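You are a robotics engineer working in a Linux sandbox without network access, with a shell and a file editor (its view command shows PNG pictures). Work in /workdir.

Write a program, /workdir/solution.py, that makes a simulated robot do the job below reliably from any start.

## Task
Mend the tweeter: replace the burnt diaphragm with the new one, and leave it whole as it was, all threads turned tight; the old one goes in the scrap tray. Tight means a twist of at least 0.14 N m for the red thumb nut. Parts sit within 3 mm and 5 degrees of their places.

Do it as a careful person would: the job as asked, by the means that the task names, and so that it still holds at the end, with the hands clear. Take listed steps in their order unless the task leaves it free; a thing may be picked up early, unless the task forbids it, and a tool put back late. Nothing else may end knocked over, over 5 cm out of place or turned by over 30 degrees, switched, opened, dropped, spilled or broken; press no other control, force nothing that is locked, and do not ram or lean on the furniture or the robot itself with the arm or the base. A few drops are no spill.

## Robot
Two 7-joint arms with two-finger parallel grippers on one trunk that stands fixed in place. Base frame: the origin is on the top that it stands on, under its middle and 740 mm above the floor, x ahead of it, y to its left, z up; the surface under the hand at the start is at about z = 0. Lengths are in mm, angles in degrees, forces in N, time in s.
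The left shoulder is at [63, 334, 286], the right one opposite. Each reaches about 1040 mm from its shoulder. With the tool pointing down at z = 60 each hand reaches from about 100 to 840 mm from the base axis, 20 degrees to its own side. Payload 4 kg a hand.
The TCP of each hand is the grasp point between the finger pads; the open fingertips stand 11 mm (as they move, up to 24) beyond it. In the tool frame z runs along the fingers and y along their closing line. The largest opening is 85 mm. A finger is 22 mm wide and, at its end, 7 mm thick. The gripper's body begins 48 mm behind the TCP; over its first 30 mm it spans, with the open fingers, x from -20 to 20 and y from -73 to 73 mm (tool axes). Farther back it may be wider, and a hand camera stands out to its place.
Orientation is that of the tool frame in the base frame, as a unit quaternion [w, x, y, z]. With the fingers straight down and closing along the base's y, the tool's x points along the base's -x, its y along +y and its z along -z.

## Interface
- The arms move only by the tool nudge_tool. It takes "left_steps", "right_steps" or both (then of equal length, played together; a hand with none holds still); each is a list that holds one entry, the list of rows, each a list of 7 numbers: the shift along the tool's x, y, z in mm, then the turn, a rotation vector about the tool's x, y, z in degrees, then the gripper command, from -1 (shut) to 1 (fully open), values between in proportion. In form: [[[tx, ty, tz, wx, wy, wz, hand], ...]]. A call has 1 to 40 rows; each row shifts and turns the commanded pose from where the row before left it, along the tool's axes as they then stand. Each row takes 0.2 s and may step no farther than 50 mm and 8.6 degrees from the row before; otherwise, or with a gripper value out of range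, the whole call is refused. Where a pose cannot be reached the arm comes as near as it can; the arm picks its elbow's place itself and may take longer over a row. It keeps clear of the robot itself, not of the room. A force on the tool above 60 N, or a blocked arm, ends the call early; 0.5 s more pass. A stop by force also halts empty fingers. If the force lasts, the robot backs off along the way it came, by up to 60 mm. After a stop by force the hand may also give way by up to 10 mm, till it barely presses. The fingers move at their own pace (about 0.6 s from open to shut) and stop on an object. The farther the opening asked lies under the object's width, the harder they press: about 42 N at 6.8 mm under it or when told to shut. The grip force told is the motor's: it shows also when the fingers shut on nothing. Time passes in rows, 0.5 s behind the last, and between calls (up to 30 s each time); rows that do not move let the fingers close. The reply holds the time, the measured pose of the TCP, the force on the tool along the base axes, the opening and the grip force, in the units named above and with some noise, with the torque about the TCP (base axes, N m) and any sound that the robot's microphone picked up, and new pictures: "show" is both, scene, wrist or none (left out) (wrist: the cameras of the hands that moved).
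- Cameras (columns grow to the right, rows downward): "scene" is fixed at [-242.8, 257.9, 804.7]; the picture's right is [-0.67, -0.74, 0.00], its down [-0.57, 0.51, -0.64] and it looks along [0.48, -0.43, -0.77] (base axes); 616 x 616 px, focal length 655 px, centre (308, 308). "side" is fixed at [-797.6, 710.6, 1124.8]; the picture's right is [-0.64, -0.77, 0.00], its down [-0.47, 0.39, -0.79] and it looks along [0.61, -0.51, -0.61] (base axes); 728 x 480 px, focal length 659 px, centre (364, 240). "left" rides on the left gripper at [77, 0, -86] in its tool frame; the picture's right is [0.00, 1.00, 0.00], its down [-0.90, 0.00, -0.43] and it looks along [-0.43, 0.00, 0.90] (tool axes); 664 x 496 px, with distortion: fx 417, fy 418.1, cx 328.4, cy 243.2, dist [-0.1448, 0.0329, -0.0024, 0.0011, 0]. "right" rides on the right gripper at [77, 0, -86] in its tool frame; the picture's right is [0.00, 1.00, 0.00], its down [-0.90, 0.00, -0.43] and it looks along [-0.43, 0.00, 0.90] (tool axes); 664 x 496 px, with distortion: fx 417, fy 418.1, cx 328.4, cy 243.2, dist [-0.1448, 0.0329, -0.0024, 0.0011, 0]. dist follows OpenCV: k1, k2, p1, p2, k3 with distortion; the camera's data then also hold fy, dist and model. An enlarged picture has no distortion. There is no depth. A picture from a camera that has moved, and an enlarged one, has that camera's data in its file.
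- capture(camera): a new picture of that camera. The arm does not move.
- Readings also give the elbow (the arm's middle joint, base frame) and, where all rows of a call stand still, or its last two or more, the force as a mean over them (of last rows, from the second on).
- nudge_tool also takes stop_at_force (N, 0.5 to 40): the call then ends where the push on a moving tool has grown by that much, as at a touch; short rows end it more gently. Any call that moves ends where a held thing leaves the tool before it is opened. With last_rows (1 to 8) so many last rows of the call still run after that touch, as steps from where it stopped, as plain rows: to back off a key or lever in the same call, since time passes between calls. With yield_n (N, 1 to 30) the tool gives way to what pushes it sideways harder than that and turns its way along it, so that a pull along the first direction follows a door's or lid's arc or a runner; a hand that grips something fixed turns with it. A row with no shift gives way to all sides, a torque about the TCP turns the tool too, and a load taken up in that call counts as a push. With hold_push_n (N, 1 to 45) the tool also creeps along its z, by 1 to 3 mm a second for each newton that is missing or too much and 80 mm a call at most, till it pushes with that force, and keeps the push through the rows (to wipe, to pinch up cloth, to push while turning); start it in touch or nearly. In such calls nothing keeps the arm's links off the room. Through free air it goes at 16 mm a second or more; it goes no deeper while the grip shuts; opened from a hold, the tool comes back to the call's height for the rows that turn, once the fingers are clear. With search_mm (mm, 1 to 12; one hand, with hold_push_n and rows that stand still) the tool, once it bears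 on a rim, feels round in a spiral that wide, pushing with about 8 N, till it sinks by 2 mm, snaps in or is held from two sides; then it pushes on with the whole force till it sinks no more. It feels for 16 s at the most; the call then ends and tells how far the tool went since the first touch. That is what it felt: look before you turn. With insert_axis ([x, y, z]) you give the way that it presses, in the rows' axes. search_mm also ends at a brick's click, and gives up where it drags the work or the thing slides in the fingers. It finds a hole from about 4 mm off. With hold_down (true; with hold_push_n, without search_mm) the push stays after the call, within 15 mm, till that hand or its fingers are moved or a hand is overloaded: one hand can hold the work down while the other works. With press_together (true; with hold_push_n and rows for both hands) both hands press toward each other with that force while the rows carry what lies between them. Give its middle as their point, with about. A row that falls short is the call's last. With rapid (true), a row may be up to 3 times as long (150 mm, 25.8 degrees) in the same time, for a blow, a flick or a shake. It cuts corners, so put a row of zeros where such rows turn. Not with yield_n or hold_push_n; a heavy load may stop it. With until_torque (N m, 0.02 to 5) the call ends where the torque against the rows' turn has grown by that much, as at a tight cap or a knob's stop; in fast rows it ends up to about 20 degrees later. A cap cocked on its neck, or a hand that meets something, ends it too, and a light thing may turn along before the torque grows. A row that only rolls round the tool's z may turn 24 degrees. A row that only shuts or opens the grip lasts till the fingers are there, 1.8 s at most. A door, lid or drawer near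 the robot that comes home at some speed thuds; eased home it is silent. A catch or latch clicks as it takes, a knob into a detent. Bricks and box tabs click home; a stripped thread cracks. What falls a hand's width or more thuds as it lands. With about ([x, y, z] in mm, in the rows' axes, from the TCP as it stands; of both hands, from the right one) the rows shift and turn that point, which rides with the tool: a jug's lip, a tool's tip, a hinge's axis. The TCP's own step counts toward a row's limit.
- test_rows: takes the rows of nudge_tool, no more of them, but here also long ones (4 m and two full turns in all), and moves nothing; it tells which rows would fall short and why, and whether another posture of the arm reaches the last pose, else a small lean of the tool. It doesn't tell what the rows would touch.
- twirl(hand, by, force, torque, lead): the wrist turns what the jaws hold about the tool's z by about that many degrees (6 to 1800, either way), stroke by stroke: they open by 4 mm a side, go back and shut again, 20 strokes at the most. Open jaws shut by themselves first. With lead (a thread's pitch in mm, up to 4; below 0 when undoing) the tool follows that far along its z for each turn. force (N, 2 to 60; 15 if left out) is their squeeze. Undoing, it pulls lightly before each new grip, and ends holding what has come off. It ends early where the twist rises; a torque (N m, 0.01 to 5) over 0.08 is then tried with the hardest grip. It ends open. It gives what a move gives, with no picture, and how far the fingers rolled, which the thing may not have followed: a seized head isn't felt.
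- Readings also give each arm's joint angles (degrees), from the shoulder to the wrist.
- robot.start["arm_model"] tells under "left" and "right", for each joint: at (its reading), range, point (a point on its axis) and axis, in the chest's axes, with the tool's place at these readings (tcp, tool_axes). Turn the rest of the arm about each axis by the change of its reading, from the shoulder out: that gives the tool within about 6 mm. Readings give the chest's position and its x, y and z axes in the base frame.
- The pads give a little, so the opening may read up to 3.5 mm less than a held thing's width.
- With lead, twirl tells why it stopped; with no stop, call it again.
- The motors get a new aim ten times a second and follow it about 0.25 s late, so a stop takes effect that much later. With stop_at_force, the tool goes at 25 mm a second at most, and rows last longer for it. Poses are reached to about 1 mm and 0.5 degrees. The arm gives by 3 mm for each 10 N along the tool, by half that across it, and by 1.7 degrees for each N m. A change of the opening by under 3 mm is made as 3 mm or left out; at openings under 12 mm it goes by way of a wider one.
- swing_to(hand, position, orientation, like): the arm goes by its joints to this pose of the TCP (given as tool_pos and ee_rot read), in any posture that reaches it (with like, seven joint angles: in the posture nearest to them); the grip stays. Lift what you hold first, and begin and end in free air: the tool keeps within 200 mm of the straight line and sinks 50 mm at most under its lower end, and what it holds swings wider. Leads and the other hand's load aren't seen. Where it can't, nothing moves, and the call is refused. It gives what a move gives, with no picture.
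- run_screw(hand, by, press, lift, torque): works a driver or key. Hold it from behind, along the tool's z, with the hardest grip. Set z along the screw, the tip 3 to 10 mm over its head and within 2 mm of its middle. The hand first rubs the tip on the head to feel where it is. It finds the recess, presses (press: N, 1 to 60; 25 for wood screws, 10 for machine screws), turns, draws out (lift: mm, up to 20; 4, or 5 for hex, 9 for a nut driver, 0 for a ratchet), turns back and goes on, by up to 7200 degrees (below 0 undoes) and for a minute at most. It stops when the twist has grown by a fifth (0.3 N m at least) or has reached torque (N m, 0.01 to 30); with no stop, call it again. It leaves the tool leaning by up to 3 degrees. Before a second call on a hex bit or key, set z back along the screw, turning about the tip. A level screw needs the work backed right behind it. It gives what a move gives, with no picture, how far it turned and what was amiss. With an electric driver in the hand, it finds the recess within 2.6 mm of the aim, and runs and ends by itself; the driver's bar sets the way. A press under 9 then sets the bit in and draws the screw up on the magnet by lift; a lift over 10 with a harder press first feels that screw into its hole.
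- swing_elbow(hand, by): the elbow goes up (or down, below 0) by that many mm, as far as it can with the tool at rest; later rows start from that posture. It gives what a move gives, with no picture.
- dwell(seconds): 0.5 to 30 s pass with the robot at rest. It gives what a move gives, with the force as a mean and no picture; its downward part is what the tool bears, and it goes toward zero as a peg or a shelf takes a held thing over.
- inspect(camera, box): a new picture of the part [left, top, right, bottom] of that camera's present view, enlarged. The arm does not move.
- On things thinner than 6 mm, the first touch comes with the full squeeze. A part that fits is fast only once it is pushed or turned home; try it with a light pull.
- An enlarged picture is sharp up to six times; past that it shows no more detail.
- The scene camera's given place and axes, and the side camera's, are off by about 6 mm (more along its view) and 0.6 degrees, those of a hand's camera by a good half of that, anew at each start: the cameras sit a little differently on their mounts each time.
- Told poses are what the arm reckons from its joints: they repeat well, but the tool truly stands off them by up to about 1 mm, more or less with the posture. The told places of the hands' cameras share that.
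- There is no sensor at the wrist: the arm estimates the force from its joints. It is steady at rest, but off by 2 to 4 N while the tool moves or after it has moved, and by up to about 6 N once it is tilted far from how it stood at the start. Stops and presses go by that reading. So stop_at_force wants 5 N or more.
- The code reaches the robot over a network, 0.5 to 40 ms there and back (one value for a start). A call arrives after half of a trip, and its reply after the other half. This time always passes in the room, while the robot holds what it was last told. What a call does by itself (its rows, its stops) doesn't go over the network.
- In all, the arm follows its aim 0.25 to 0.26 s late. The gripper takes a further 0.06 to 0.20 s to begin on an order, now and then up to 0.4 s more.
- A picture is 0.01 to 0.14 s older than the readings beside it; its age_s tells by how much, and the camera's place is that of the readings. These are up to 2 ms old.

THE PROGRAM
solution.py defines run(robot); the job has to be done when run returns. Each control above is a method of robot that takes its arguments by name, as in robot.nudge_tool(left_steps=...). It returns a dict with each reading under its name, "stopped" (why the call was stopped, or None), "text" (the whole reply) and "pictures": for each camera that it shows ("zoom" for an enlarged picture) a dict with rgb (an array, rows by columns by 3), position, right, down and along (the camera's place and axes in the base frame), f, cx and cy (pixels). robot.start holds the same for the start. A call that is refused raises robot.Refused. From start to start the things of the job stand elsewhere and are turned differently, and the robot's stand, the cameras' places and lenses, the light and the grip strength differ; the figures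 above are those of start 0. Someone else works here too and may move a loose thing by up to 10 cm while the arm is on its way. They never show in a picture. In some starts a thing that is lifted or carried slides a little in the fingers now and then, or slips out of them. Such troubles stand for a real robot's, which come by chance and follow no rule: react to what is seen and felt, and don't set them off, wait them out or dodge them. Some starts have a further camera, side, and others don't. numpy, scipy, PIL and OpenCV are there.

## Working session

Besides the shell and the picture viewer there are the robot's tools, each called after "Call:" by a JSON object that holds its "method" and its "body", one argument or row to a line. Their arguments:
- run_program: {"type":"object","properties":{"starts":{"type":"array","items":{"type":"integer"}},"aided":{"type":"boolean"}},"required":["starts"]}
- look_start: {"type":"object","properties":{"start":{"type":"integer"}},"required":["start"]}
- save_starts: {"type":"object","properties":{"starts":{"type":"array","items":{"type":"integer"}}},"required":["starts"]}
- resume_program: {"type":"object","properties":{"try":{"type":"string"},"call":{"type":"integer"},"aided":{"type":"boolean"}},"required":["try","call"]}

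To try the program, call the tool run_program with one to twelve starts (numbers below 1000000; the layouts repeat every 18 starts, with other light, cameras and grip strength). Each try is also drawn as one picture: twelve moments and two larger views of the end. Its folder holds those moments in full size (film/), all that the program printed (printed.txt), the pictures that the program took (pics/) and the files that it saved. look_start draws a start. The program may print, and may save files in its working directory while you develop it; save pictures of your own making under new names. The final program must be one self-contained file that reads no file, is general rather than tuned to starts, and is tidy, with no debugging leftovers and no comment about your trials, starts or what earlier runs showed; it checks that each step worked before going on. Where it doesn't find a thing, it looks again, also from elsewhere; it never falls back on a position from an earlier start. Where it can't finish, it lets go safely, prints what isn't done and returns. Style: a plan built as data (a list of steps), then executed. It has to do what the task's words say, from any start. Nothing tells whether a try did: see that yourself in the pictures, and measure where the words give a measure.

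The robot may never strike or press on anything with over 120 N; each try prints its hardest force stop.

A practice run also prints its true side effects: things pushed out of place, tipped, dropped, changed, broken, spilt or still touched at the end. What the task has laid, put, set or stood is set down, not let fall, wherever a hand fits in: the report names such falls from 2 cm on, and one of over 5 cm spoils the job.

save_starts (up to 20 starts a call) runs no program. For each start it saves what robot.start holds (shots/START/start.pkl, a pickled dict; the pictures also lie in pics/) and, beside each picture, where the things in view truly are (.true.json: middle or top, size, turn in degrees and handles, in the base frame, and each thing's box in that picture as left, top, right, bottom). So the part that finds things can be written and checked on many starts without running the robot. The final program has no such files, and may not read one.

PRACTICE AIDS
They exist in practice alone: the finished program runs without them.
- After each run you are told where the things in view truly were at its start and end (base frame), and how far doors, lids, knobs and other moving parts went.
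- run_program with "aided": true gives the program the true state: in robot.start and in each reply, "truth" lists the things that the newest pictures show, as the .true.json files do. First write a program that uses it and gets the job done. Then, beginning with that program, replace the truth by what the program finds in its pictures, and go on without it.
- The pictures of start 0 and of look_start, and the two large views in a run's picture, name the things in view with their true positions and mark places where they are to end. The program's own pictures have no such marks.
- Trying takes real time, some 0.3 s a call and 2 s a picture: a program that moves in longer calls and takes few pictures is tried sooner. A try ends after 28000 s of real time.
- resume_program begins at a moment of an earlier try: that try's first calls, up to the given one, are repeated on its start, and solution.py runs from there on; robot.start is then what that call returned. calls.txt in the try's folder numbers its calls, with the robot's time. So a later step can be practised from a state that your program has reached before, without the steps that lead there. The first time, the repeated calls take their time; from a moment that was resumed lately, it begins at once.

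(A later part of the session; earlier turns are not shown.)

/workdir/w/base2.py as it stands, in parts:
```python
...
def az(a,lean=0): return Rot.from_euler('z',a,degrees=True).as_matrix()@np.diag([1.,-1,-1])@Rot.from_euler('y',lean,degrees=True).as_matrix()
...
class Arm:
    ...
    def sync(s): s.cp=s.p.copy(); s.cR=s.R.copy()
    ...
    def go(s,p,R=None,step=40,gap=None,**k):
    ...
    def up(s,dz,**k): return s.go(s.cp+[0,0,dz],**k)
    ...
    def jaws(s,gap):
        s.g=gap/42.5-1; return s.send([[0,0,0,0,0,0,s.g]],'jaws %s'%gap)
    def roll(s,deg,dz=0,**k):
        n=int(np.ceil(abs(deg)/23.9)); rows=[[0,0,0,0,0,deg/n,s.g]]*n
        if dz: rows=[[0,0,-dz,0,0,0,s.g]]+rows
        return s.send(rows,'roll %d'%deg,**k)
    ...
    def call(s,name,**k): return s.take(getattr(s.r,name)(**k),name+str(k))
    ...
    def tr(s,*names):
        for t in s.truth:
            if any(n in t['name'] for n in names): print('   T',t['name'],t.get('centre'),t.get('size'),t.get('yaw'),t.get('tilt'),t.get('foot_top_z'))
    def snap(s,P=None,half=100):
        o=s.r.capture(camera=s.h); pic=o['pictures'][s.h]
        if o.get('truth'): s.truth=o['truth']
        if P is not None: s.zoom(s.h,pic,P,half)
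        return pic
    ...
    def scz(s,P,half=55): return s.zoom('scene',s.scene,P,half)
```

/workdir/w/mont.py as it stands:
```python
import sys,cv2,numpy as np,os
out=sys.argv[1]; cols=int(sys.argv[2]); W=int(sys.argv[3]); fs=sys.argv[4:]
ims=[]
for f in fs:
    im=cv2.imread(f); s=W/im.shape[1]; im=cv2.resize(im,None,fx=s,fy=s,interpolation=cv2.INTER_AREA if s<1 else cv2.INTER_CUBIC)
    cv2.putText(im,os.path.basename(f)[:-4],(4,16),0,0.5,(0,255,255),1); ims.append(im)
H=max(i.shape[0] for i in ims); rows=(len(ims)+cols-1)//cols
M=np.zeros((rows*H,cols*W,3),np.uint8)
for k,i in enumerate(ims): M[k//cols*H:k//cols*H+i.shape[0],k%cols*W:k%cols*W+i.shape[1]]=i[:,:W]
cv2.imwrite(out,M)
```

```bash
cd /workdir; sed -e "s/\['stopped in row \([0-9]*\) (.* hand): the force on the tool changed.*/STOP\1/; s/\[22.0, 22.0, 13.0\]//; s/red thumb //; s/\.0,/,/g" runs/006_start0/printed.txt | head -72 | grep -v '^jaws' | cut -c1-170; grep pull runs/006*/printed.txt; ls runs/006_start0/pics | grep png | tr '\n' ' '; cd runs/006_start0/pics; python3 /workdir/w/mont.py /workdir/w/a.png 4 480 $(ls *.png | grep -v ^000 | tail -16)
```

```text
swing -> [300.1, -480.1, 420.0] az -30.1 F [-1.1, -0.2, -0.6] Tz -0.03 gap 85.1 0.0 q 5 2 t 7.5 
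swing -> [300, 0.3, 300.3] az -54.3 F [-0.7, 0, -1.6] Tz 0.04 gap 85.1 0.0 q -1 0 t 15.2 
go [ 152.5 -147.2  140. ] -> [152.4, -147.1, 138.9] az -72.2 F [0.2, -0.5, -1.7] Tz 0.01 gap 33.7 0.0 q -9 -12 t 17.3 
go [ 152.7 -147.2  141.1] -> [152.4, -147, 140.4] az -72.2 F [0.4, -0.9, -1.8] Tz 0.02 gap 33.7 0.0 q -9 -12 t 18.0 
go [ 152.8 -147.4  140.7] -> [152.4, -147, 140.2] az -72.2 F [0.6, -0.7, -2.0] Tz 0.02 gap 33.7 0.0 q -9 -12 t 18.7 
go [ 152.5 -147.2  106. ]{'stop_at_force': 8} -> [152.8, -146.5, 105.5] az -72.2 F [0.3, 0.2, -1.0] Tz 0.15 gap 33.7 0.0 q -8 -12 t 20.7 
roll 160 -> [153, -147.2, 106.2] az 128.0 F [-0.4, 0.6, -1.6] Tz 0.05 gap 33.7 0.1 q -79 102 t 23.3 
roll -320 -> [152.1, -147.4, 106.7] az 88.4 F [-2.2, -1.4, 0.5] Tz 0.01 gap 22.0 37.1 q 52 -132 t 29.5 
roll 320 -> [153.3, -146.6, 106.3] az 127.9 F [0.1, 1.1, -0.9] Tz 0.08 gap 29.7 0.1 q -72 106 t 35.6 
roll -320 -> [152.5, -147.2, 107.3] az 88.4 F [-1.8, -1, 1.1] Tz -0.04 gap 21.1 33.0 q 53 -132 t 41.5 
roll 320 -> [152.6, -147.8, 107.7] az 127.9 F [-0.1, -1, -0.7] Tz 0.07 gap 30.4 0.1 q -66 110 t 47.8 
roll -320 -> [152.6, -147.5, 108.4] az 88.4 F [-3.2, -1.1, -1.0] Tz 0.09 gap 21.6 36.1 q 52 -133 t 53.8 
roll 320 -> [153.1, -146.6, 108.8] az 127.9 F [0.8, 0.8, -1.3] Tz 0.12 gap 30.8 0.1 q -71 107 t 60.1 
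roll -320 -> [152.2, -147.2, 109.4] az 88.1 F [-0.2, -0.7, 1.5] Tz 0.13 gap 22.0 36.5 q 53 -132 t 66.0 
roll 320 -> [153.2, -147.4, 109.3] az 127.6 F [1.9, 0.1, -0.8] Tz 0.08 gap 29.7 0.0 q -66 110 t 72.4 
roll -320 -> [152.4, -146.7, 109.8] az 88.2 F [1.4, 1.5, 1.6] Tz -0.08 gap 21.1 32.2 q 49 -135 t 78.3 
roll 320 -> [153, -146.7, 111.0] az 127.8 F [0.1, 0.4, -0.4] Tz 0.05 gap 30.4 0.1 q -65 111 t 84.5 
roll -320 -> [152.4, -147.2, 110.6] az 88.1 F [-0.6, 2.1, 2.4] Tz 0.01 gap 21.6 33.0 q 53 -132 t 90.6 
go [ 152.5 -147.2  114.4] -> [152.4, -147.2, 110.7] az 88.1 F [0.3, -1, -8.6] Tz 0.04 gap 21.6 32.2 q 53 -132 t 91.3 
pull 1920 0.10000000000000853
   T nut [153, -147, 90.0]  6.0 0 [84, 97.0]
   T nut [192, -58, 85.0]  -114.0 0 [78, 91.0]
go [ 152.5 -147.2  110.4] -> [152.4, -147.2, 110.7] az 88.1 F [-0.2, 1.3, -0.9] Tz 0.06 gap 21.6 32.8 q 53 -132 t 92.1 
roll 320 -> [153, -147, 111.6] az 127.9 F [-1.1, 0.2, -0.7] Tz -0.06 gap 30.8 0.1 q -65 111 t 98.2 
roll -100 -> [152.5, -147.5, 111.5] az -131.8 F [-1.7, -0.1, 1.1] Tz -0.09 gap 22.0 37.0 q 5 57 t 101.0 
go [ 152.5 -147.2  115.3] -> [152.5, -147.5, 111.6] az -131.8 F [-2.1, -4.2, -6.8] Tz -0.09 gap 22.0 36.7 q 5 56 t 101.7 
pull 2020 0.09999999999999432
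   T nut [153, -147, 90.0]  106.0 0 [84, 97.0]
   T nut [192, -58, 85.0]  -114.0 0 [78, 91.0]
go [ 152.5 -147.2  111.3] -> [152.5, -147.5, 111.5] az -131.8 F [-2.5, -1.5, 1.0] Tz -0.09 gap 22.0 37.1 q 5 56 t 102.5 
roll 100 -> [153, -147.3, 111.5] az 128.0 F [-0.8, 0.5, -1.0] Tz 0.09 gap 29.7 0.0 q -65 110 t 105.4 
roll -100 -> [152.5, -147.6, 111.7] az -132.0 F [-1.2, -0.1, 0.3] Tz 0.03 gap 21.6 32.5 q 5 57 t 108.2 
go [ 152.5 -147.2  115.6] -> [152.5, -147.6, 111.7] az -132.2 F [-1.3, -3.5, -7.0] Tz 0.05 gap 21.6 32.9 q 5 57 t 108.9 
pull 2120 0.0
   T nut [153, -147, 91.0]  -154.0 0 [84, 97.0]
   T nut [192, -58, 85.0]  -114.0 0 [78, 91.0]
go [ 152.5 -147.2  111.6] -> [152.5, -147.6, 111.7] az -132.2 F [-1.7, -1.2, 0.5] Tz 0.04 gap 21.6 32.9 q 5 57 t 109.6 
roll 100 -> [153, -146.8, 111.9] az 127.8 F [0.9, 0.8, -0.5] Tz 0.02 gap 30.8 0.1 q -65 111 t 112.5 
roll -100 -> [152.5, -147.3, 112.0] az -131.8 F [-0.3, -1.5, -0.5] Tz 0.06 gap 21.6 33.0 q 4 56 t 115.1 
go [ 152.5 -147.2  115.9] -> [152.5, -147, 115.2] az -132.0 F [0.3, -0.8, -2.2] Tz 0.01 gap 21.6 33.0 q 4 56 t 115.9 
pull 2220 3.200000000000003
   T nut [153, -147, 94.0]  -54.0 0 [87, 100.0]
   T nut [192, -58, 85.0]  -114.0 0 [78, 91.0]
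go [ 152.5 -147.2  135.9]{'stop_at_force': 8} -> [152.6, -146.8, 136.2] az -132.0 F [0, 1, -1.9] Tz -0.11 gap 21.6 33.0 q 4 56 t 117.2 
go [ 152.5 -147.2  140. ] -> [152.5, -146.9, 139.5] az -72.2 F [0.1, 1.4, -0.8] Tz -0.01 gap 21.6 33.4 q 20 5 t 119.3 
   T tweeter magnet [172, -103, 43.0] [122, 122, 86.0] -114.0 0 [0, 86.0]
   T nut [153, -147, 118.0]  6.0 1 [112, 125.0]
   T nut [192, -58, 85.0]  -114.0 0 [78, 91.0]
go [302.3 -72.7 140. ] -> [300.5, -73.3, 139.6] az -72.0 F [-0.8, 0.3, -1.2] Tz 0.11 gap 15.6 0.1 q 20 26 t 120.9 ['heard: thud', 'stopped in row 5 (left hand): the held 
go [302.3 -72.7  40. ] -> [302.2, -73.3, 39.6] az -71.9 F [-0.6, 1.7, -0.4] Tz 0.2 gap 15.6 0.1 q 16 28 t 122.0 
go [302.3 -72.7  22. ]{'stop_at_force': 5} -> [302.6, -73.1, 24.3] az -71.9 F [-0.8, 0.4, 0.7] Tz 0.07 gap 15.6 0.1 q 15 29 t 124.0 STOP6
go [302.3 -72.7  70. ] -> [302.2, -72.4, 70.4] az -71.9 F [0.5, -0.5, -1.9] Tz -0.03 gap 40.5 0.0 q 16 27 t 126.0 
go [302.3 -72.7 140. ] -> [302.3, -73, 140.3] az -72.0 F [-0.6, 0, -0.8] Tz 0.02 gap 40.5 0.0 q 18 24 t 127.2 
   T nut [221, -49, 7.0]  80.0 180 [0, 13.0]
runs/006_start0/printed.txt:pull 1920 0.10000000000000853
runs/006_start0/printed.txt:pull 2020 0.09999999999999432
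runs/006_start0/printed.txt:pull 2120 0.0
runs/006_start0/printed.txt:pull 2220 3.200000000000003
runs/006_start0/printed.txt:pull 1920 0.0
runs/006_start0/printed.txt:pull 2020 0.09999999999999432
runs/006_start0/printed.txt:pull 2120 0.0
runs/006_start0/printed.txt:pull 2220 4.299999999999997
runs/006_start1/printed.txt:pull 1920 0.0
runs/006_start1/printed.txt:pull 2020 0.10000000000000853
runs/006_start1/printed.txt:pull 2120 0.0
runs/006_start1/printed.txt:pull 2220 4.800000000000011
runs/006_start1/printed.txt:pull 1920 0.09999999999999432
runs/006_start1/printed.txt:pull 2020 0.10000000000000853
runs/006_start1/printed.txt:pull 2120 0.10000000000000853
runs/006_start1/printed.txt:pull 2220 3.3999999999999915
000_left.png 000_right.png 000_scene.png 000_side.png 008_left.png 070_left.png 071_zoom.png 072_zoom.png 079_left.png 084_left.png 138_left.png 139_zoom.png 140_zoom.png 147_left.png 150_left.png 151_left.png 153_left.png 155_zoom.png 160_left.png 162_left.png 163_zoom.png 164_zoom.png 165_left.png 
```

View /workdir/w/a.png

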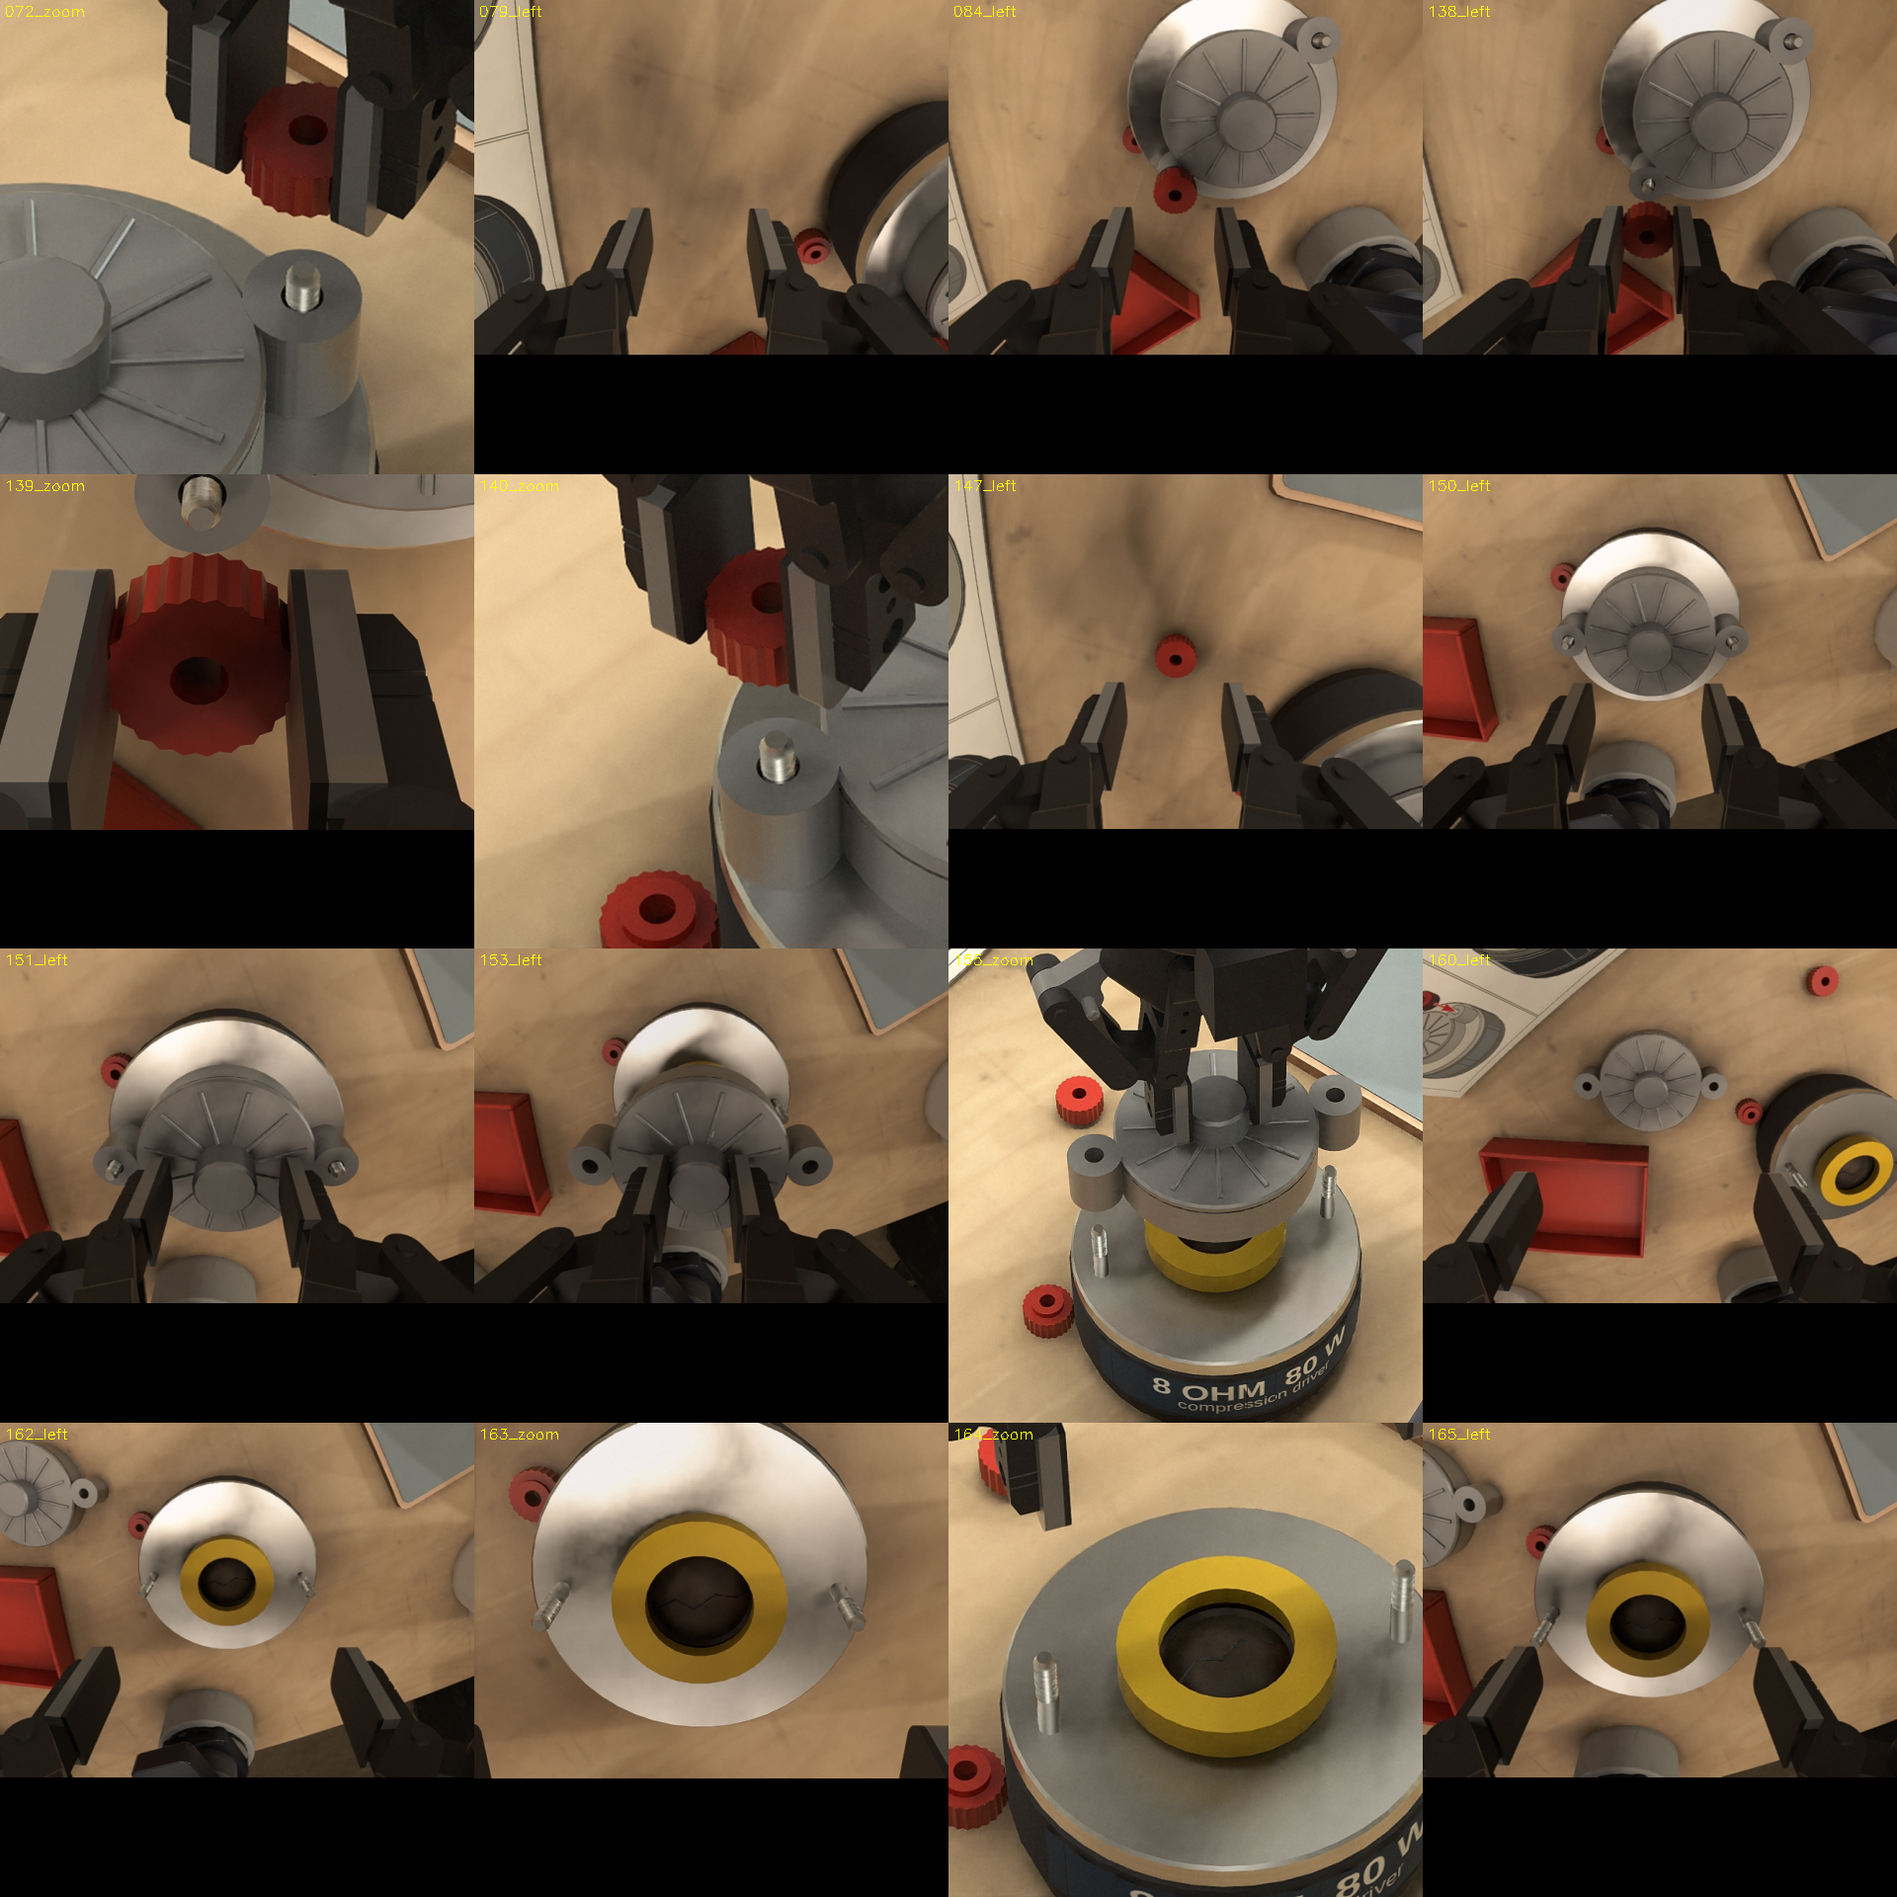

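```bash
cd /workdir; tail -3 runs/006_start1/calls.txt; cat w/base2.py > solution.py; cat >> solution.py <<'EOF'
def run(robot):
    t0=time.time()
    a=Arm(robot,'right'); a.cp=np.array([371.3,-167.7,110]); a.cR=az(60)
    a.scene=a.r.capture(camera='scene')['pictures']['scene']
    m=np.array([371.3,-167.7,0]); Z=np.array([0,0,1.])
    N=('ring','diaph','magnet')
    a.go(m+120*Z,az(-30),gap=72); a.snap(m+65*Z,170)
    a.go(m+82*Z,step=10,stop_at_force=6); a.jaws(52); a.snap()
    a.up(25,step=5,stop_at_force=10); a.snap(); a.tr(*N); a.scz(m+75*Z,45)
    a.up(25); s=np.array([520,-215,0])
    a.go(s+135*Z); a.snap(); a.go(s+35*Z); a.go(s+15*Z,step=3,stop_at_force=5); a.jaws(72); a.up(40); a.snap(); a.tr(*N)
    a.go(s+140*Z); a.go(m+140*Z); a.go(m+120*Z,gap=66); a.snap(m+65*Z,170); a.scz(m+60*Z,35)
    a.go(m+79.5*Z,step=10,stop_at_force=6); a.jaws(44); a.snap()
    a.up(25,step=5,stop_at_force=10); a.snap(); a.tr(*N); a.scz(m+75*Z,45)
    a.up(30); s=np.array([172,-112,0])
    a.go(s+135*Z,az(30)); a.snap(); a.go(s+50*Z); a.go(s+25*Z,step=3,stop_at_force=5); a.jaws(62); a.up(60); a.snap(); a.tr(*N)
    a.go(s+150*Z); a.go(m+150*Z); a.go(m+120*Z,az(-30),gap=70); a.snap(m+56*Z,170); a.scz(m+56*Z,25)
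    a.go(m+120*Z+[40,-23,0]); a.snap(m+56*Z,120)
    a.go(m+120*Z,az(60)); a.snap(m+56*Z,170)
    d=np.array([605,-75,0]); a.go(m+150*Z);a.go(d+150*Z,az(-30)); a.go(d+80*Z); a.snap(d+20*Z,120)
    a.go(d+38.5*Z,step=10,stop_at_force=6); a.jaws(44); a.snap(); a.up(30); a.snap(); a.tr(*N)
    a.go(d+135*Z); a.go(m+135*Z); a.go(m+100*Z); a.snap(); a.scz(m+75*Z,35); a.tr(*N)
    print('wall',time.time()-t0)
EOF
```

```text
134 253.4 s inspect
135 253.4 s inspect
136 254.4 s nudge_tool
```

Call:
{"method": "resume_program", "body": {
  "try": "006_start1",
  "call": 136,
  "aided": true
}}

```text
start 1: the program ran to its end; ended at 307 s after 65 calls; force stops 0; side effects: cd diaphragm is still touched; picture: runs/007_start1/film.png
truly, at the start (base frame, mm): tweeter magnet middle [371.0, -168.0, 43.0], turned -30.0 degrees; new diaphragm middle [605.0, -75.0, 18.0], turned -95.0 degrees; tweeter cover middle [371.0, -168.0, 75.0], turned -30.0 degrees; red thumb nut middle [414.0, -192.0, 85.0], turned -30.0 degrees; red thumb nut middle [329.0, -143.0, 85.0], turned -30.0 degrees; scrap tray top [136.0, -124.0, 4.0], turned -17.0 degrees; tweeter leaflet middle [355.0, 141.0, 133.0], turned 15.0 degrees; spares board middle [574.0, -109.0, 4.0], turned -3.0 degrees
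truly, at the end (base frame, mm): tweeter magnet middle [371.0, -168.0, 43.0], turned -30.0 degrees; new diaphragm middle [370.0, -167.0, 78.0], turned -96.0 degrees; clamp ring middle [520.0, -215.0, 6.0], turned -30.0 degrees; tweeter cover middle [511.0, -318.0, 19.0], turned -30.0 degrees; red thumb nut middle [421.0, -297.0, 7.0], turned 75.0 degrees; red thumb nut middle [352.0, -297.0, 7.0], turned 68.0 degrees; burnt diaphragm middle [172.0, -109.0, 14.0], turned 31.0 degrees; scrap tray top [136.0, -121.0, 4.0], turned -16.0 degrees; spares board middle [576.0, -105.0, 4.0], turned -3.0 degrees; scrap tray middle [136.0, -121.0, 15.0], turned -16.0 degrees; tweeter leaflet middle [355.0, 141.0, 133.0], turned 15.0 degrees; cable reeler supply drum middle [170.0, 630.0, 290.0], turned to 0.0 degrees (shut 0.0, open 360.0); cable reeler crank middle [606.0, 630.0, 302.0], turned to 0.0 degrees (shut 0.0, open 360.0)
truly, parts that move: cable reeler supply drum turns from 0 (shut) to 360 (open) degrees: 0 at the start, 0 to 0 on the way, 0 at the end; cable reeler crank turns from 0 (shut) to 360 (open) degrees: 0 at the start, 0 to 0 on the way, 0 at the end
70.0, 18.0] [50.0, 50.0, 19.0] -95.0 0 [8.0, 27.0]
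   T clamp ring [520.0, -215.0, 6.0] [58.0, 58.0, 11.0] -30.0 0 [0.0, 11.0]
   T burnt diaphragm [172.0, -109.0, 14.0] [50.0, 50.0, 19.0] 31.0 0 [4.0, 23.0]
go [ 172. -112.  150.] -> [172.3, -111.0, 150.5] az 30.0 F [0.0, -0.6, 0.6] Tz -0.21 gap 62.1 0.1 q 9 -30 t 286.4 
go [ 371.3 -167.7  150. ] -> [371.9, -167.0, 149.8] az 30.0 F [0.0, 0.2, 0.9] Tz -0.01 gap 62.1 0.1 q 17 11 t 288.3 
go [ 371.3 -167.7  120. ] -> [371.4, -167.1, 119.9] az -30.2 F [-0.7, 1.6, 0.0] Tz 0.18 gap 70.1 0.1 q 31 -37 t 290.4 
go [ 411.3 -190.7  120. ] -> [411.7, -190.0, 120.2] az -30.0 F [0.3, 1.1, -0.5] Tz 0.17 gap 70.1 0.1 q 31 -31 t 291.4 
go [ 371.3 -167.7  120. ] -> [371.4, -167.5, 119.9] az 60.0 F [0.0, 0.7, -0.5] Tz 0.06 gap 70.1 0.1 q 6 37 t 294.3 
go [ 371.3 -167.7  150. ] -> [371.1, -167.2, 150.5] az 60.0 F [-0.2, 1.3, -0.5] Tz 0.04 gap 70.1 0.0 q 7 36 t 295.1 
go [605. -75. 150.] -> [604.9, -74.6, 150.0] az -29.9 F [0.8, -0.6, -0.6] Tz -0.1 gap 70.1 0.0 q 28 -41 t 298.0 
go [605. -75.  80.] -> [604.3, -74.7, 80.5] az -29.8 F [0.1, -0.2, 0.2] Tz -0.01 gap 70.1 0.0 q 28 -39 t 299.1 
go [605.  -75.   38.5]{'stop_at_force': 6} -> [605.6, -74.7, 39.1] az -30.3 F [1.1, 1.1, 1.7] Tz 0.17 gap 70.1 0.1 q 27 -38 t 301.2 
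jaws 44 -> [605.1, -74.5, 39.3] az -30.3 F [0.4, 0.9, 3.4] Tz 0.01 gap 49.6 18.2 q 27 -38 t 302.4 
go [605.  -75.   68.5] -> [604.6, -74.5, 68.5] az -30.3 F [0.5, 0.4, 0.4] Tz -0.11 gap 49.6 18.3 q 27 -39 t 303.2 
   T tweeter magnet [371.0, -168.0, 43.0] [122.0, 122.0, 86.0] -30.0 0 [0.0, 86.0]
   T new diaphragm [604.0, -74.0, 47.0] [50.0, 50.0, 19.0] -96.0 0 [37.0, 57.0]
   T clamp ring [520.0, -215.0, 6.0] [58.0, 58.0, 11.0] -30.0 0 [0.0, 11.0]
   T burnt diaphragm [172.0, -109.0, 14.0] [50.0, 50.0, 19.0] 31.0 0 [4.0, 23.0]
go [605. -75. 135.] -> [605.1, -75.1, 135.3] az -30.3 F [0.3, 0.1, -0.9] Tz 0.05 gap 49.6 18.0 q 28 -41 t 304.2 
go [ 371.3 -167.7  135. ] -> [370.9, -167.3, 135.2] az -30.3 F [0.4, 0.3, 0.3] Tz -0.12 gap 49.6 18.4 q 32 -40 t 306.1 
go [ 371.3 -167.7  100. ] -> [370.6, -167.7, 99.8] az -30.3 F [-0.1, 0.7, -0.7] Tz 0.01 gap 49.6 18.1 q 29 -36 t 306.9 
   T tweeter magnet [371.0, -168.0, 43.0] [122.0, 122.0, 86.0] -30.0 0 [0.0, 86.0]
   T new diaphragm [370.0, -167.0, 78.0] [50.0, 50.0, 19.0] -96.0 0 [69.0, 88.0]
   T clamp ring [520.0, -215.0, 6.0] [58.0, 58.0, 11.0] -30.0 0 [0.0, 11.0]
   T burnt diaphragm [172.0, -109.0, 14.0] [50.0, 50.0, 19.0] 31.0 0 [4.0, 23.0]
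wall 89.98526072502136
```

```bash
cd /workdir; cat > w/lg <<'EOF'
#!/bin/bash
sed -e "s/\['stopped in row \([0-9]*\) (.* hand): the force on the tool changed.*/STOP\1/; s/\[22.0, 22.0, 13.0\]//; s/red thumb //; s/\.0,/,/g" "$1" | cut -c1-${2:-190}
EOF
chmod +x w/lg; w/lg runs/007_start1/printed.txt | head -62 | grep -v 'T tweeter mag\|T new' ; cd runs/007_start1/pics; python3 /workdir/w/mont.py /workdir/w/a.png 5 400 $(ls *.png | grep -v '^000\|scene' | tail -25)
```

```text
go [ 371.3 -167.7  120. ] -> [371.2, -167.2, 119.0] az -30.2 F [-0.1, 0, 0.4] Tz -0.02 gap 72.3 0.2 q 29 -40 t 257.3 
go [ 371.3 -167.7   82. ]{'stop_at_force': 6} -> [371.3, -167.4, 81.0] az -30.0 F [-0.4, 0.8, 0.6] Tz 0.2 gap 72.3 0.1 q 25 -36 t 259.4 
jaws 52 -> [371.2, -167.6, 81.0] az -30.1 F [0.1, 0.8, -0.1] Tz 0.2 gap 57.9 21.4 q 25 -35 t 260.3 
go [ 371.3 -167.7  107. ]{'stop_at_force': 10} -> [371.3, -167.1, 106.6] az -30.1 F [-0.1, -0.4, -0.6] Tz -0.14 gap 57.9 21.0 q 27 -38 t 261.8 
   T clamp ring [371, -167, 93.0] [58, 58, 11.0] -30.0 0 [87, 98.0]
   T burnt diaphragm [371, -168, 59.0] [50, 50, 19.0] -30.0 0 [49, 68.0]
go [ 371.3 -167.7  132. ] -> [371.6, -167.7, 131.5] az -30.1 F [0.3, 0.5, -0.1] Tz -0.07 gap 57.9 21.9 q 29 -41 t 262.6 
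go [ 520. -215.  135.] -> [520.2, -215.7, 133.7] az -30.0 F [0, 0.3, 0.7] Tz -0.05 gap 57.9 21.8 q 27 -27 t 264.1 
go [ 520. -215.   35.] -> [519.9, -215, 33.6] az -30.1 F [-0.8, 0.3, -0.8] Tz 0.08 gap 57.9 21.0 q 23 -22 t 265.3 
go [ 520. -215.   15.]{'stop_at_force': 5} -> [519.9, -214.8, 21.3] az -30.0 F [-0.6, 0.2, 0.4] Tz 0.01 gap 57.9 21.7 q 22 -21 t 267.1 STOP6
jaws 72 -> [520, -215.1, 21.5] az -30.0 F [-0.3, -0.2, -0.1] Tz 0.06 gap 72.0 0.0 q 22 -21 t 268.0 
go [ 520.  -215.    61.3] -> [519.7, -214.5, 61.6] az -30.0 F [0.2, 0.8, 0.3] Tz -0.3 gap 72.0 0.1 q 24 -23 t 268.7 
   T clamp ring [520, -215, 6.0] [58, 58, 11.0] -30.0 0 [0, 11.0]
   T burnt diaphragm [371, -168, 59.0] [50, 50, 19.0] -30.0 0 [49, 68.0]
go [ 520. -215.  140.] -> [519.9, -215.3, 140.1] az -30.0 F [0.1, -0.2, 0.4] Tz -0.01 gap 72.0 0.1 q 28 -27 t 269.8 
go [ 371.3 -167.7  140. ] -> [371.1, -167.4, 140.0] az -30.0 F [0.3, 0.5, -0.1] Tz 0.03 gap 72.0 0.1 q 28 -42 t 271.1 
go [ 371.3 -167.7  120. ] -> [371.2, -167.8, 120.7] az -30.0 F [0.8, 0, -0.7] Tz 0.12 gap 66.4 0.1 q 29 -39 t 272.3 
go [ 371.3 -167.7   79.5]{'stop_at_force': 6} -> [371.9, -167.3, 79.3] az -30.1 F [-0.1, 0.8, 1.2] Tz 0.17 gap 65.9 0.1 q 25 -35 t 274.5 
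jaws 44 -> [371.9, -167.7, 79.4] az -30.1 F [-0.1, 0.8, 1.2] Tz 0.03 gap 49.9 21.5 q 25 -35 t 275.9 
go [ 371.3 -167.7  104.5]{'stop_at_force': 10} -> [371.8, -166.7, 105.2] az -30.1 F [0.5, -0.2, -0.5] Tz -0.21 gap 49.9 21.0 q 27 -38 t 277.4 
   T clamp ring [520, -215, 6.0] [58, 58, 11.0] -30.0 0 [0, 11.0]
   T burnt diaphragm [371, -167, 85.0] [50, 50, 19.0] -30.0 1 [75, 95.0]
go [ 371.3 -167.7  134.5] -> [372.1, -167.6, 134.9] az -30.1 F [0.3, 0.2, -1.3] Tz -0.16 gap 49.9 21.2 q 30 -41 t 278.3 
go [ 172. -112.  135.] -> [172.1, -111.7, 135.3] az 30.2 F [0.1, -0.2, 0.4] Tz -0.11 gap 49.9 21.7 q 9 -30 t 280.4 
go [ 172. -112.   50.] -> [171.8, -111, 50.3] az 30.0 F [-0.7, -0.1, 0.2] Tz 0.16 gap 49.9 22.2 q 4 -24 t 281.6 
go [ 172. -112.   25.]{'stop_at_force': 5} -> [171.9, -111, 34.4] az 30.0 F [1.1, 0.9, 0.1] Tz 0.15 gap 49.9 22.5 q 3 -24 t 283.7 STOP8
jaws 62 -> [171.9, -111, 34.3] az 30.0 F [1.1, 1, -0.5] Tz 0.14 gap 62.1 0.0 q 3 -24 t 284.6 
go [ 172.  -112.    94.4] -> [172, -111.1, 94.6] az 30.0 F [0.6, -0.1, -0.6] Tz -0.16 gap 62.1 0.1 q 8 -26 t 285.5 
   T clamp ring [520, -215, 6.0] [58, 58, 11.0] -30.0 0 [0, 11.0]
   T burnt diaphragm [172, -109, 14.0] [50, 50, 19.0] 31.0 0 [4, 23.0]
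go [ 172. -112.  150.] -> [172.3, -111, 150.5] az 30.0 F [0, -0.6, 0.6] Tz -0.21 gap 62.1 0.1 q 9 -30 t 286.4 
go [ 371.3 -167.7  150. ] -> [371.9, -167, 149.8] az 30.0 F [0, 0.2, 0.9] Tz -0.01 gap 62.1 0.1 q 17 11 t 288.3 
go [ 371.3 -167.7  120. ] -> [371.4, -167.1, 119.9] az -30.2 F [-0.7, 1.6, 0.0] Tz 0.18 gap 70.1 0.1 q 31 -37 t 290.4 
go [ 411.3 -190.7  120. ] -> [411.7, -190, 120.2] az -30.0 F [0.3, 1.1, -0.5] Tz 0.17 gap 70.1 0.1 q 31 -31 t 291.4 
go [ 371.3 -167.7  120. ] -> [371.4, -167.5, 119.9] az 60.0 F [0, 0.7, -0.5] Tz 0.06 gap 70.1 0.1 q 6 37 t 294.3 
go [ 371.3 -167.7  150. ] -> [371.1, -167.2, 150.5] az 60.0 F [-0.2, 1.3, -0.5] Tz 0.04 gap 70.1 0.0 q 7 36 t 295.1 
go [605. -75. 150.] -> [604.9, -74.6, 150.0] az -29.9 F [0.8, -0.6, -0.6] Tz -0.1 gap 70.1 0.0 q 28 -41 t 298.0 
go [605. -75.  80.] -> [604.3, -74.7, 80.5] az -29.8 F [0.1, -0.2, 0.2] Tz -0.01 gap 70.1 0.0 q 28 -39 t 299.1 
go [605.  -75.   38.5]{'stop_at_force': 6} -> [605.6, -74.7, 39.1] az -30.3 F [1.1, 1.1, 1.7] Tz 0.17 gap 70.1 0.1 q 27 -38 t 301.2 
jaws 44 -> [605.1, -74.5, 39.3] az -30.3 F [0.4, 0.9, 3.4] Tz 0.01 gap 49.6 18.2 q 27 -38 t 302.4 
go [605.  -75.   68.5] -> [604.6, -74.5, 68.5] az -30.3 F [0.5, 0.4, 0.4] Tz -0.11 gap 49.6 18.3 q 27 -39 t 303.2 
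   T clamp ring [520, -215, 6.0] [58, 58, 11.0] -30.0 0 [0, 11.0]
   T burnt diaphragm [172, -109, 14.0] [50, 50, 19.0] 31.0 0 [4, 23.0]
go [605. -75. 135.] -> [605.1, -75.1, 135.3] az -30.3 F [0.3, 0.1, -0.9] Tz 0.05 gap 49.6 18.0 q 28 -41 t 304.2 
go [ 371.3 -167.7  135. ] -> [370.9, -167.3, 135.2] az -30.3 F [0.4, 0.3, 0.3] Tz -0.12 gap 49.6 18.4 q 32 -40 t 306.1 
go [ 371.3 -167.7  100. ] -> [370.6, -167.7, 99.8] az -30.3 F [-0.1, 0.7, -0.7] Tz 0.01 gap 49.6 18.1 q 29 -36 t 306.9 
   T clamp ring [520, -215, 6.0] [58, 58, 11.0] -30.0 0 [0, 11.0]
   T burnt diaphragm [172, -109, 14.0] [50, 50, 19.0] 31.0 0 [4, 23.0]
wall 89.98526072502136
```

View /workdir/w/a.png

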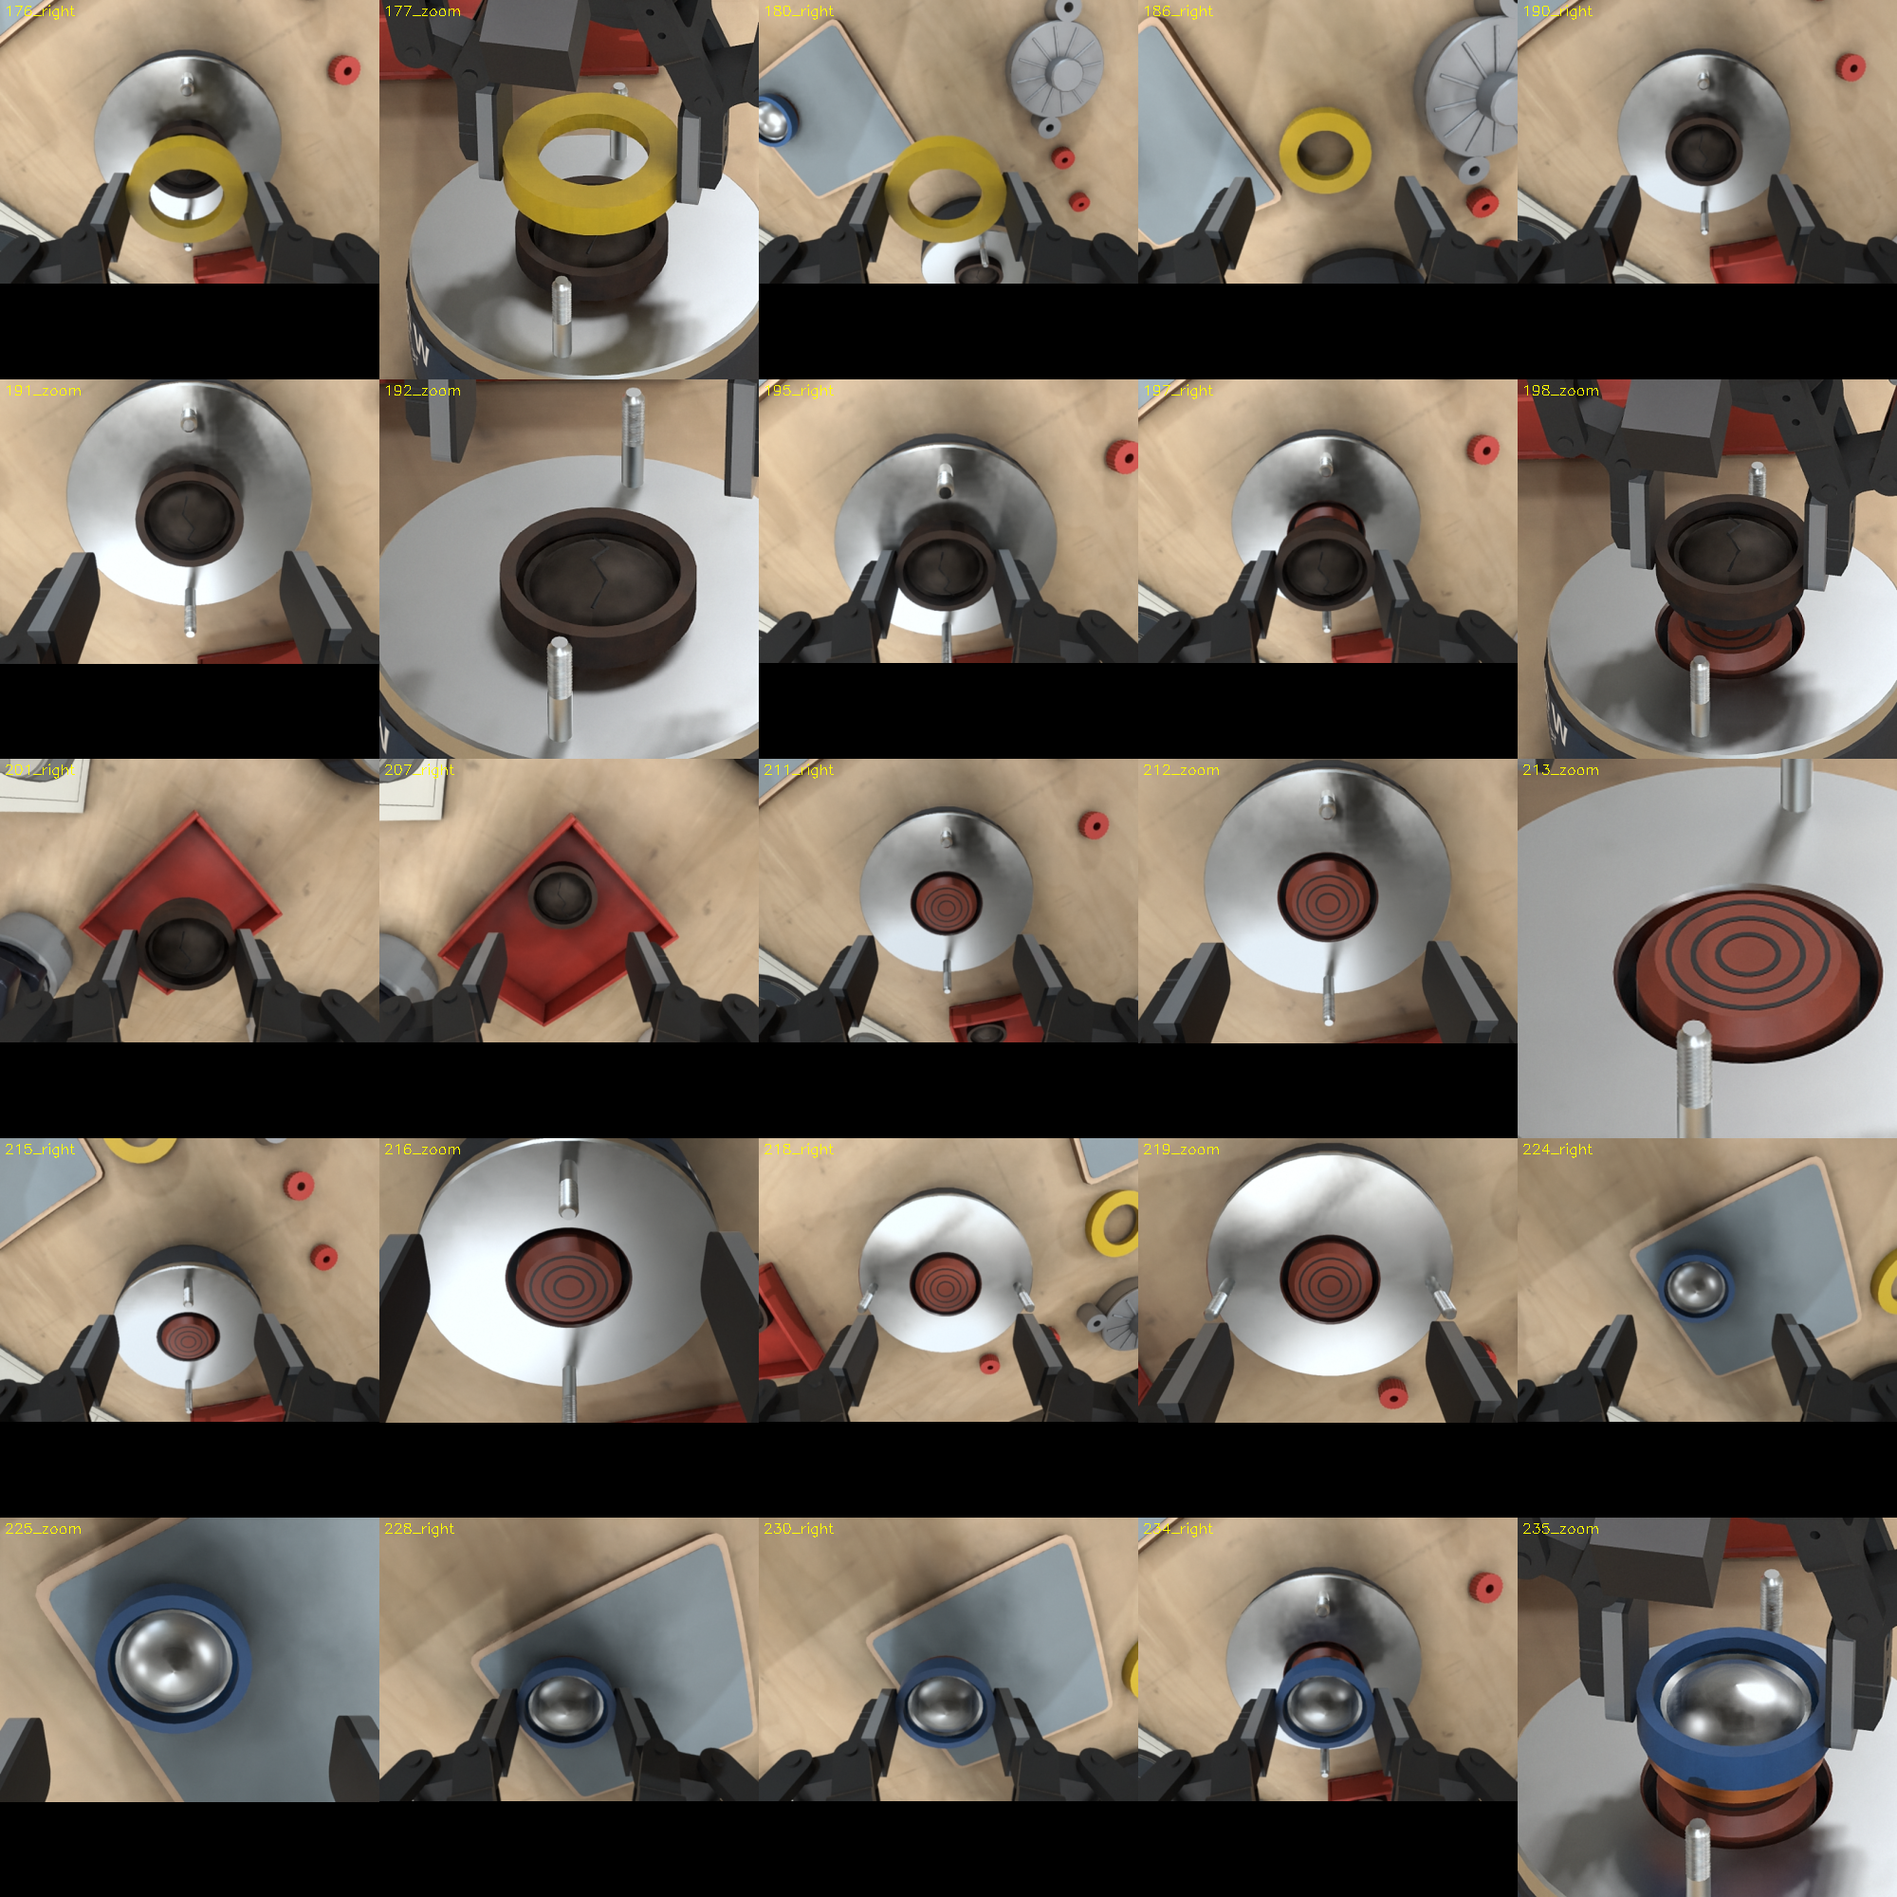

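```bash
cd /workdir; tail -2 runs/007_start1/calls.txt; cat w/base2.py > solution.py; cat >> solution.py <<'EOF'
def run(robot):
    t0=time.time()
    m=np.array([371.3,-167.7,0]); Z=np.array([0,0,1.])
    a=Arm(robot,'right'); a.cp=m+100*Z; a.cR=az(-30); a.g=44/42.5-1
    a.scene=a.r.capture(camera='scene')['pictures']['scene']
    a.go(m+76*Z+[0.7,0,0],step=2,stop_at_force=6); a.tr('new'); a.jaws(66); a.tr('new'); a.up(40); a.snap(m+65*Z,170)
    s=np.array([520,-215,0])
    a.go(m+135*Z,gap=72); a.go(s+135*Z); a.go(s+21.5*Z); a.jaws(52); a.go(s+135*Z); a.go(m+135*Z); a.go(m+97*Z); a.snap(); a.tr('ring')
    a.go(m+78*Z,step=2,stop_at_force=6); a.tr('ring'); a.jaws(72); a.up(40); a.snap(); a.tr('ring')
    s=np.array([511.5,-317.3,0])
    a.go(m+160*Z,gap=45); a.go(s+160*Z,az(60)); a.go(s+100*Z); a.snap(); a.go(s+51*Z); a.jaws(15); a.go(s+150*Z); a.go(m+150*Z); a.go(m+141*Z); a.snap(); a.tr('cover')
    a.go(m+103*Z,step=3,stop_at_force=8); a.tr('cover'); a.jaws(45); a.up(40); a.snap(); a.tr('cover')
    u=np.array([np.cos(np.radians(-30)),np.sin(np.radians(-30)),0])
    for k,s in enumerate([np.array([421,-297.3,0]),np.array([351.7,-297.3,0])]):
        n=m+48.7*u*(1-2*k)
        a.go(s+150*Z,az(21),gap=36); a.go(s+60*Z); a.snap(s+13*Z,70); a.go(s+26.5*Z); a.jaws(12); a.go(s+125*Z); a.go(n+125*Z); a.snap(n+95*Z,90)
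        a.roll(-150); a.go(n+116*Z); a.tr('nut')
        a.go(n+106*Z,step=1,stop_at_force=5); a.tr('nut')
        a.up(-1.2)
        a.roll(300); a.tr('nut'); z=a.p[2]; a.up(4); print('pull',a.p[2]-z); a.tr('nut'); a.up(-4)
        for i in range(5):
            a.jaws(30); a.roll(-300,-0.83 if i else 0); a.jaws(15); a.roll(300); a.tr('nut')
        a.jaws(30); a.roll(-300,-0.83); a.jaws(15); a.roll(200); a.jaws(30); a.roll(-150,-0.5); a.tr('nut')
        if k==0:
            a.jaws(15)
            for i in range(8):
                a.roll(300,until_torque=0.12) if i==0 else a.roll(4)
                a.call('dwell',seconds=1); a.tr('nut','magnet')
            a.jaws(32);a.call('dwell',seconds=1); a.tr('nut','magnet')
        else:
            a.call('twirl',hand='right',by=500,force=20,torque=0.25,lead=1); a.sync(); a.g=32/42.5-1; a.tr('nut','magnet')
        a.up(40)
    print('wall',time.time()-t0)
EOF
```

```text
200 306.9 s capture
201 307.0 s inspect
```

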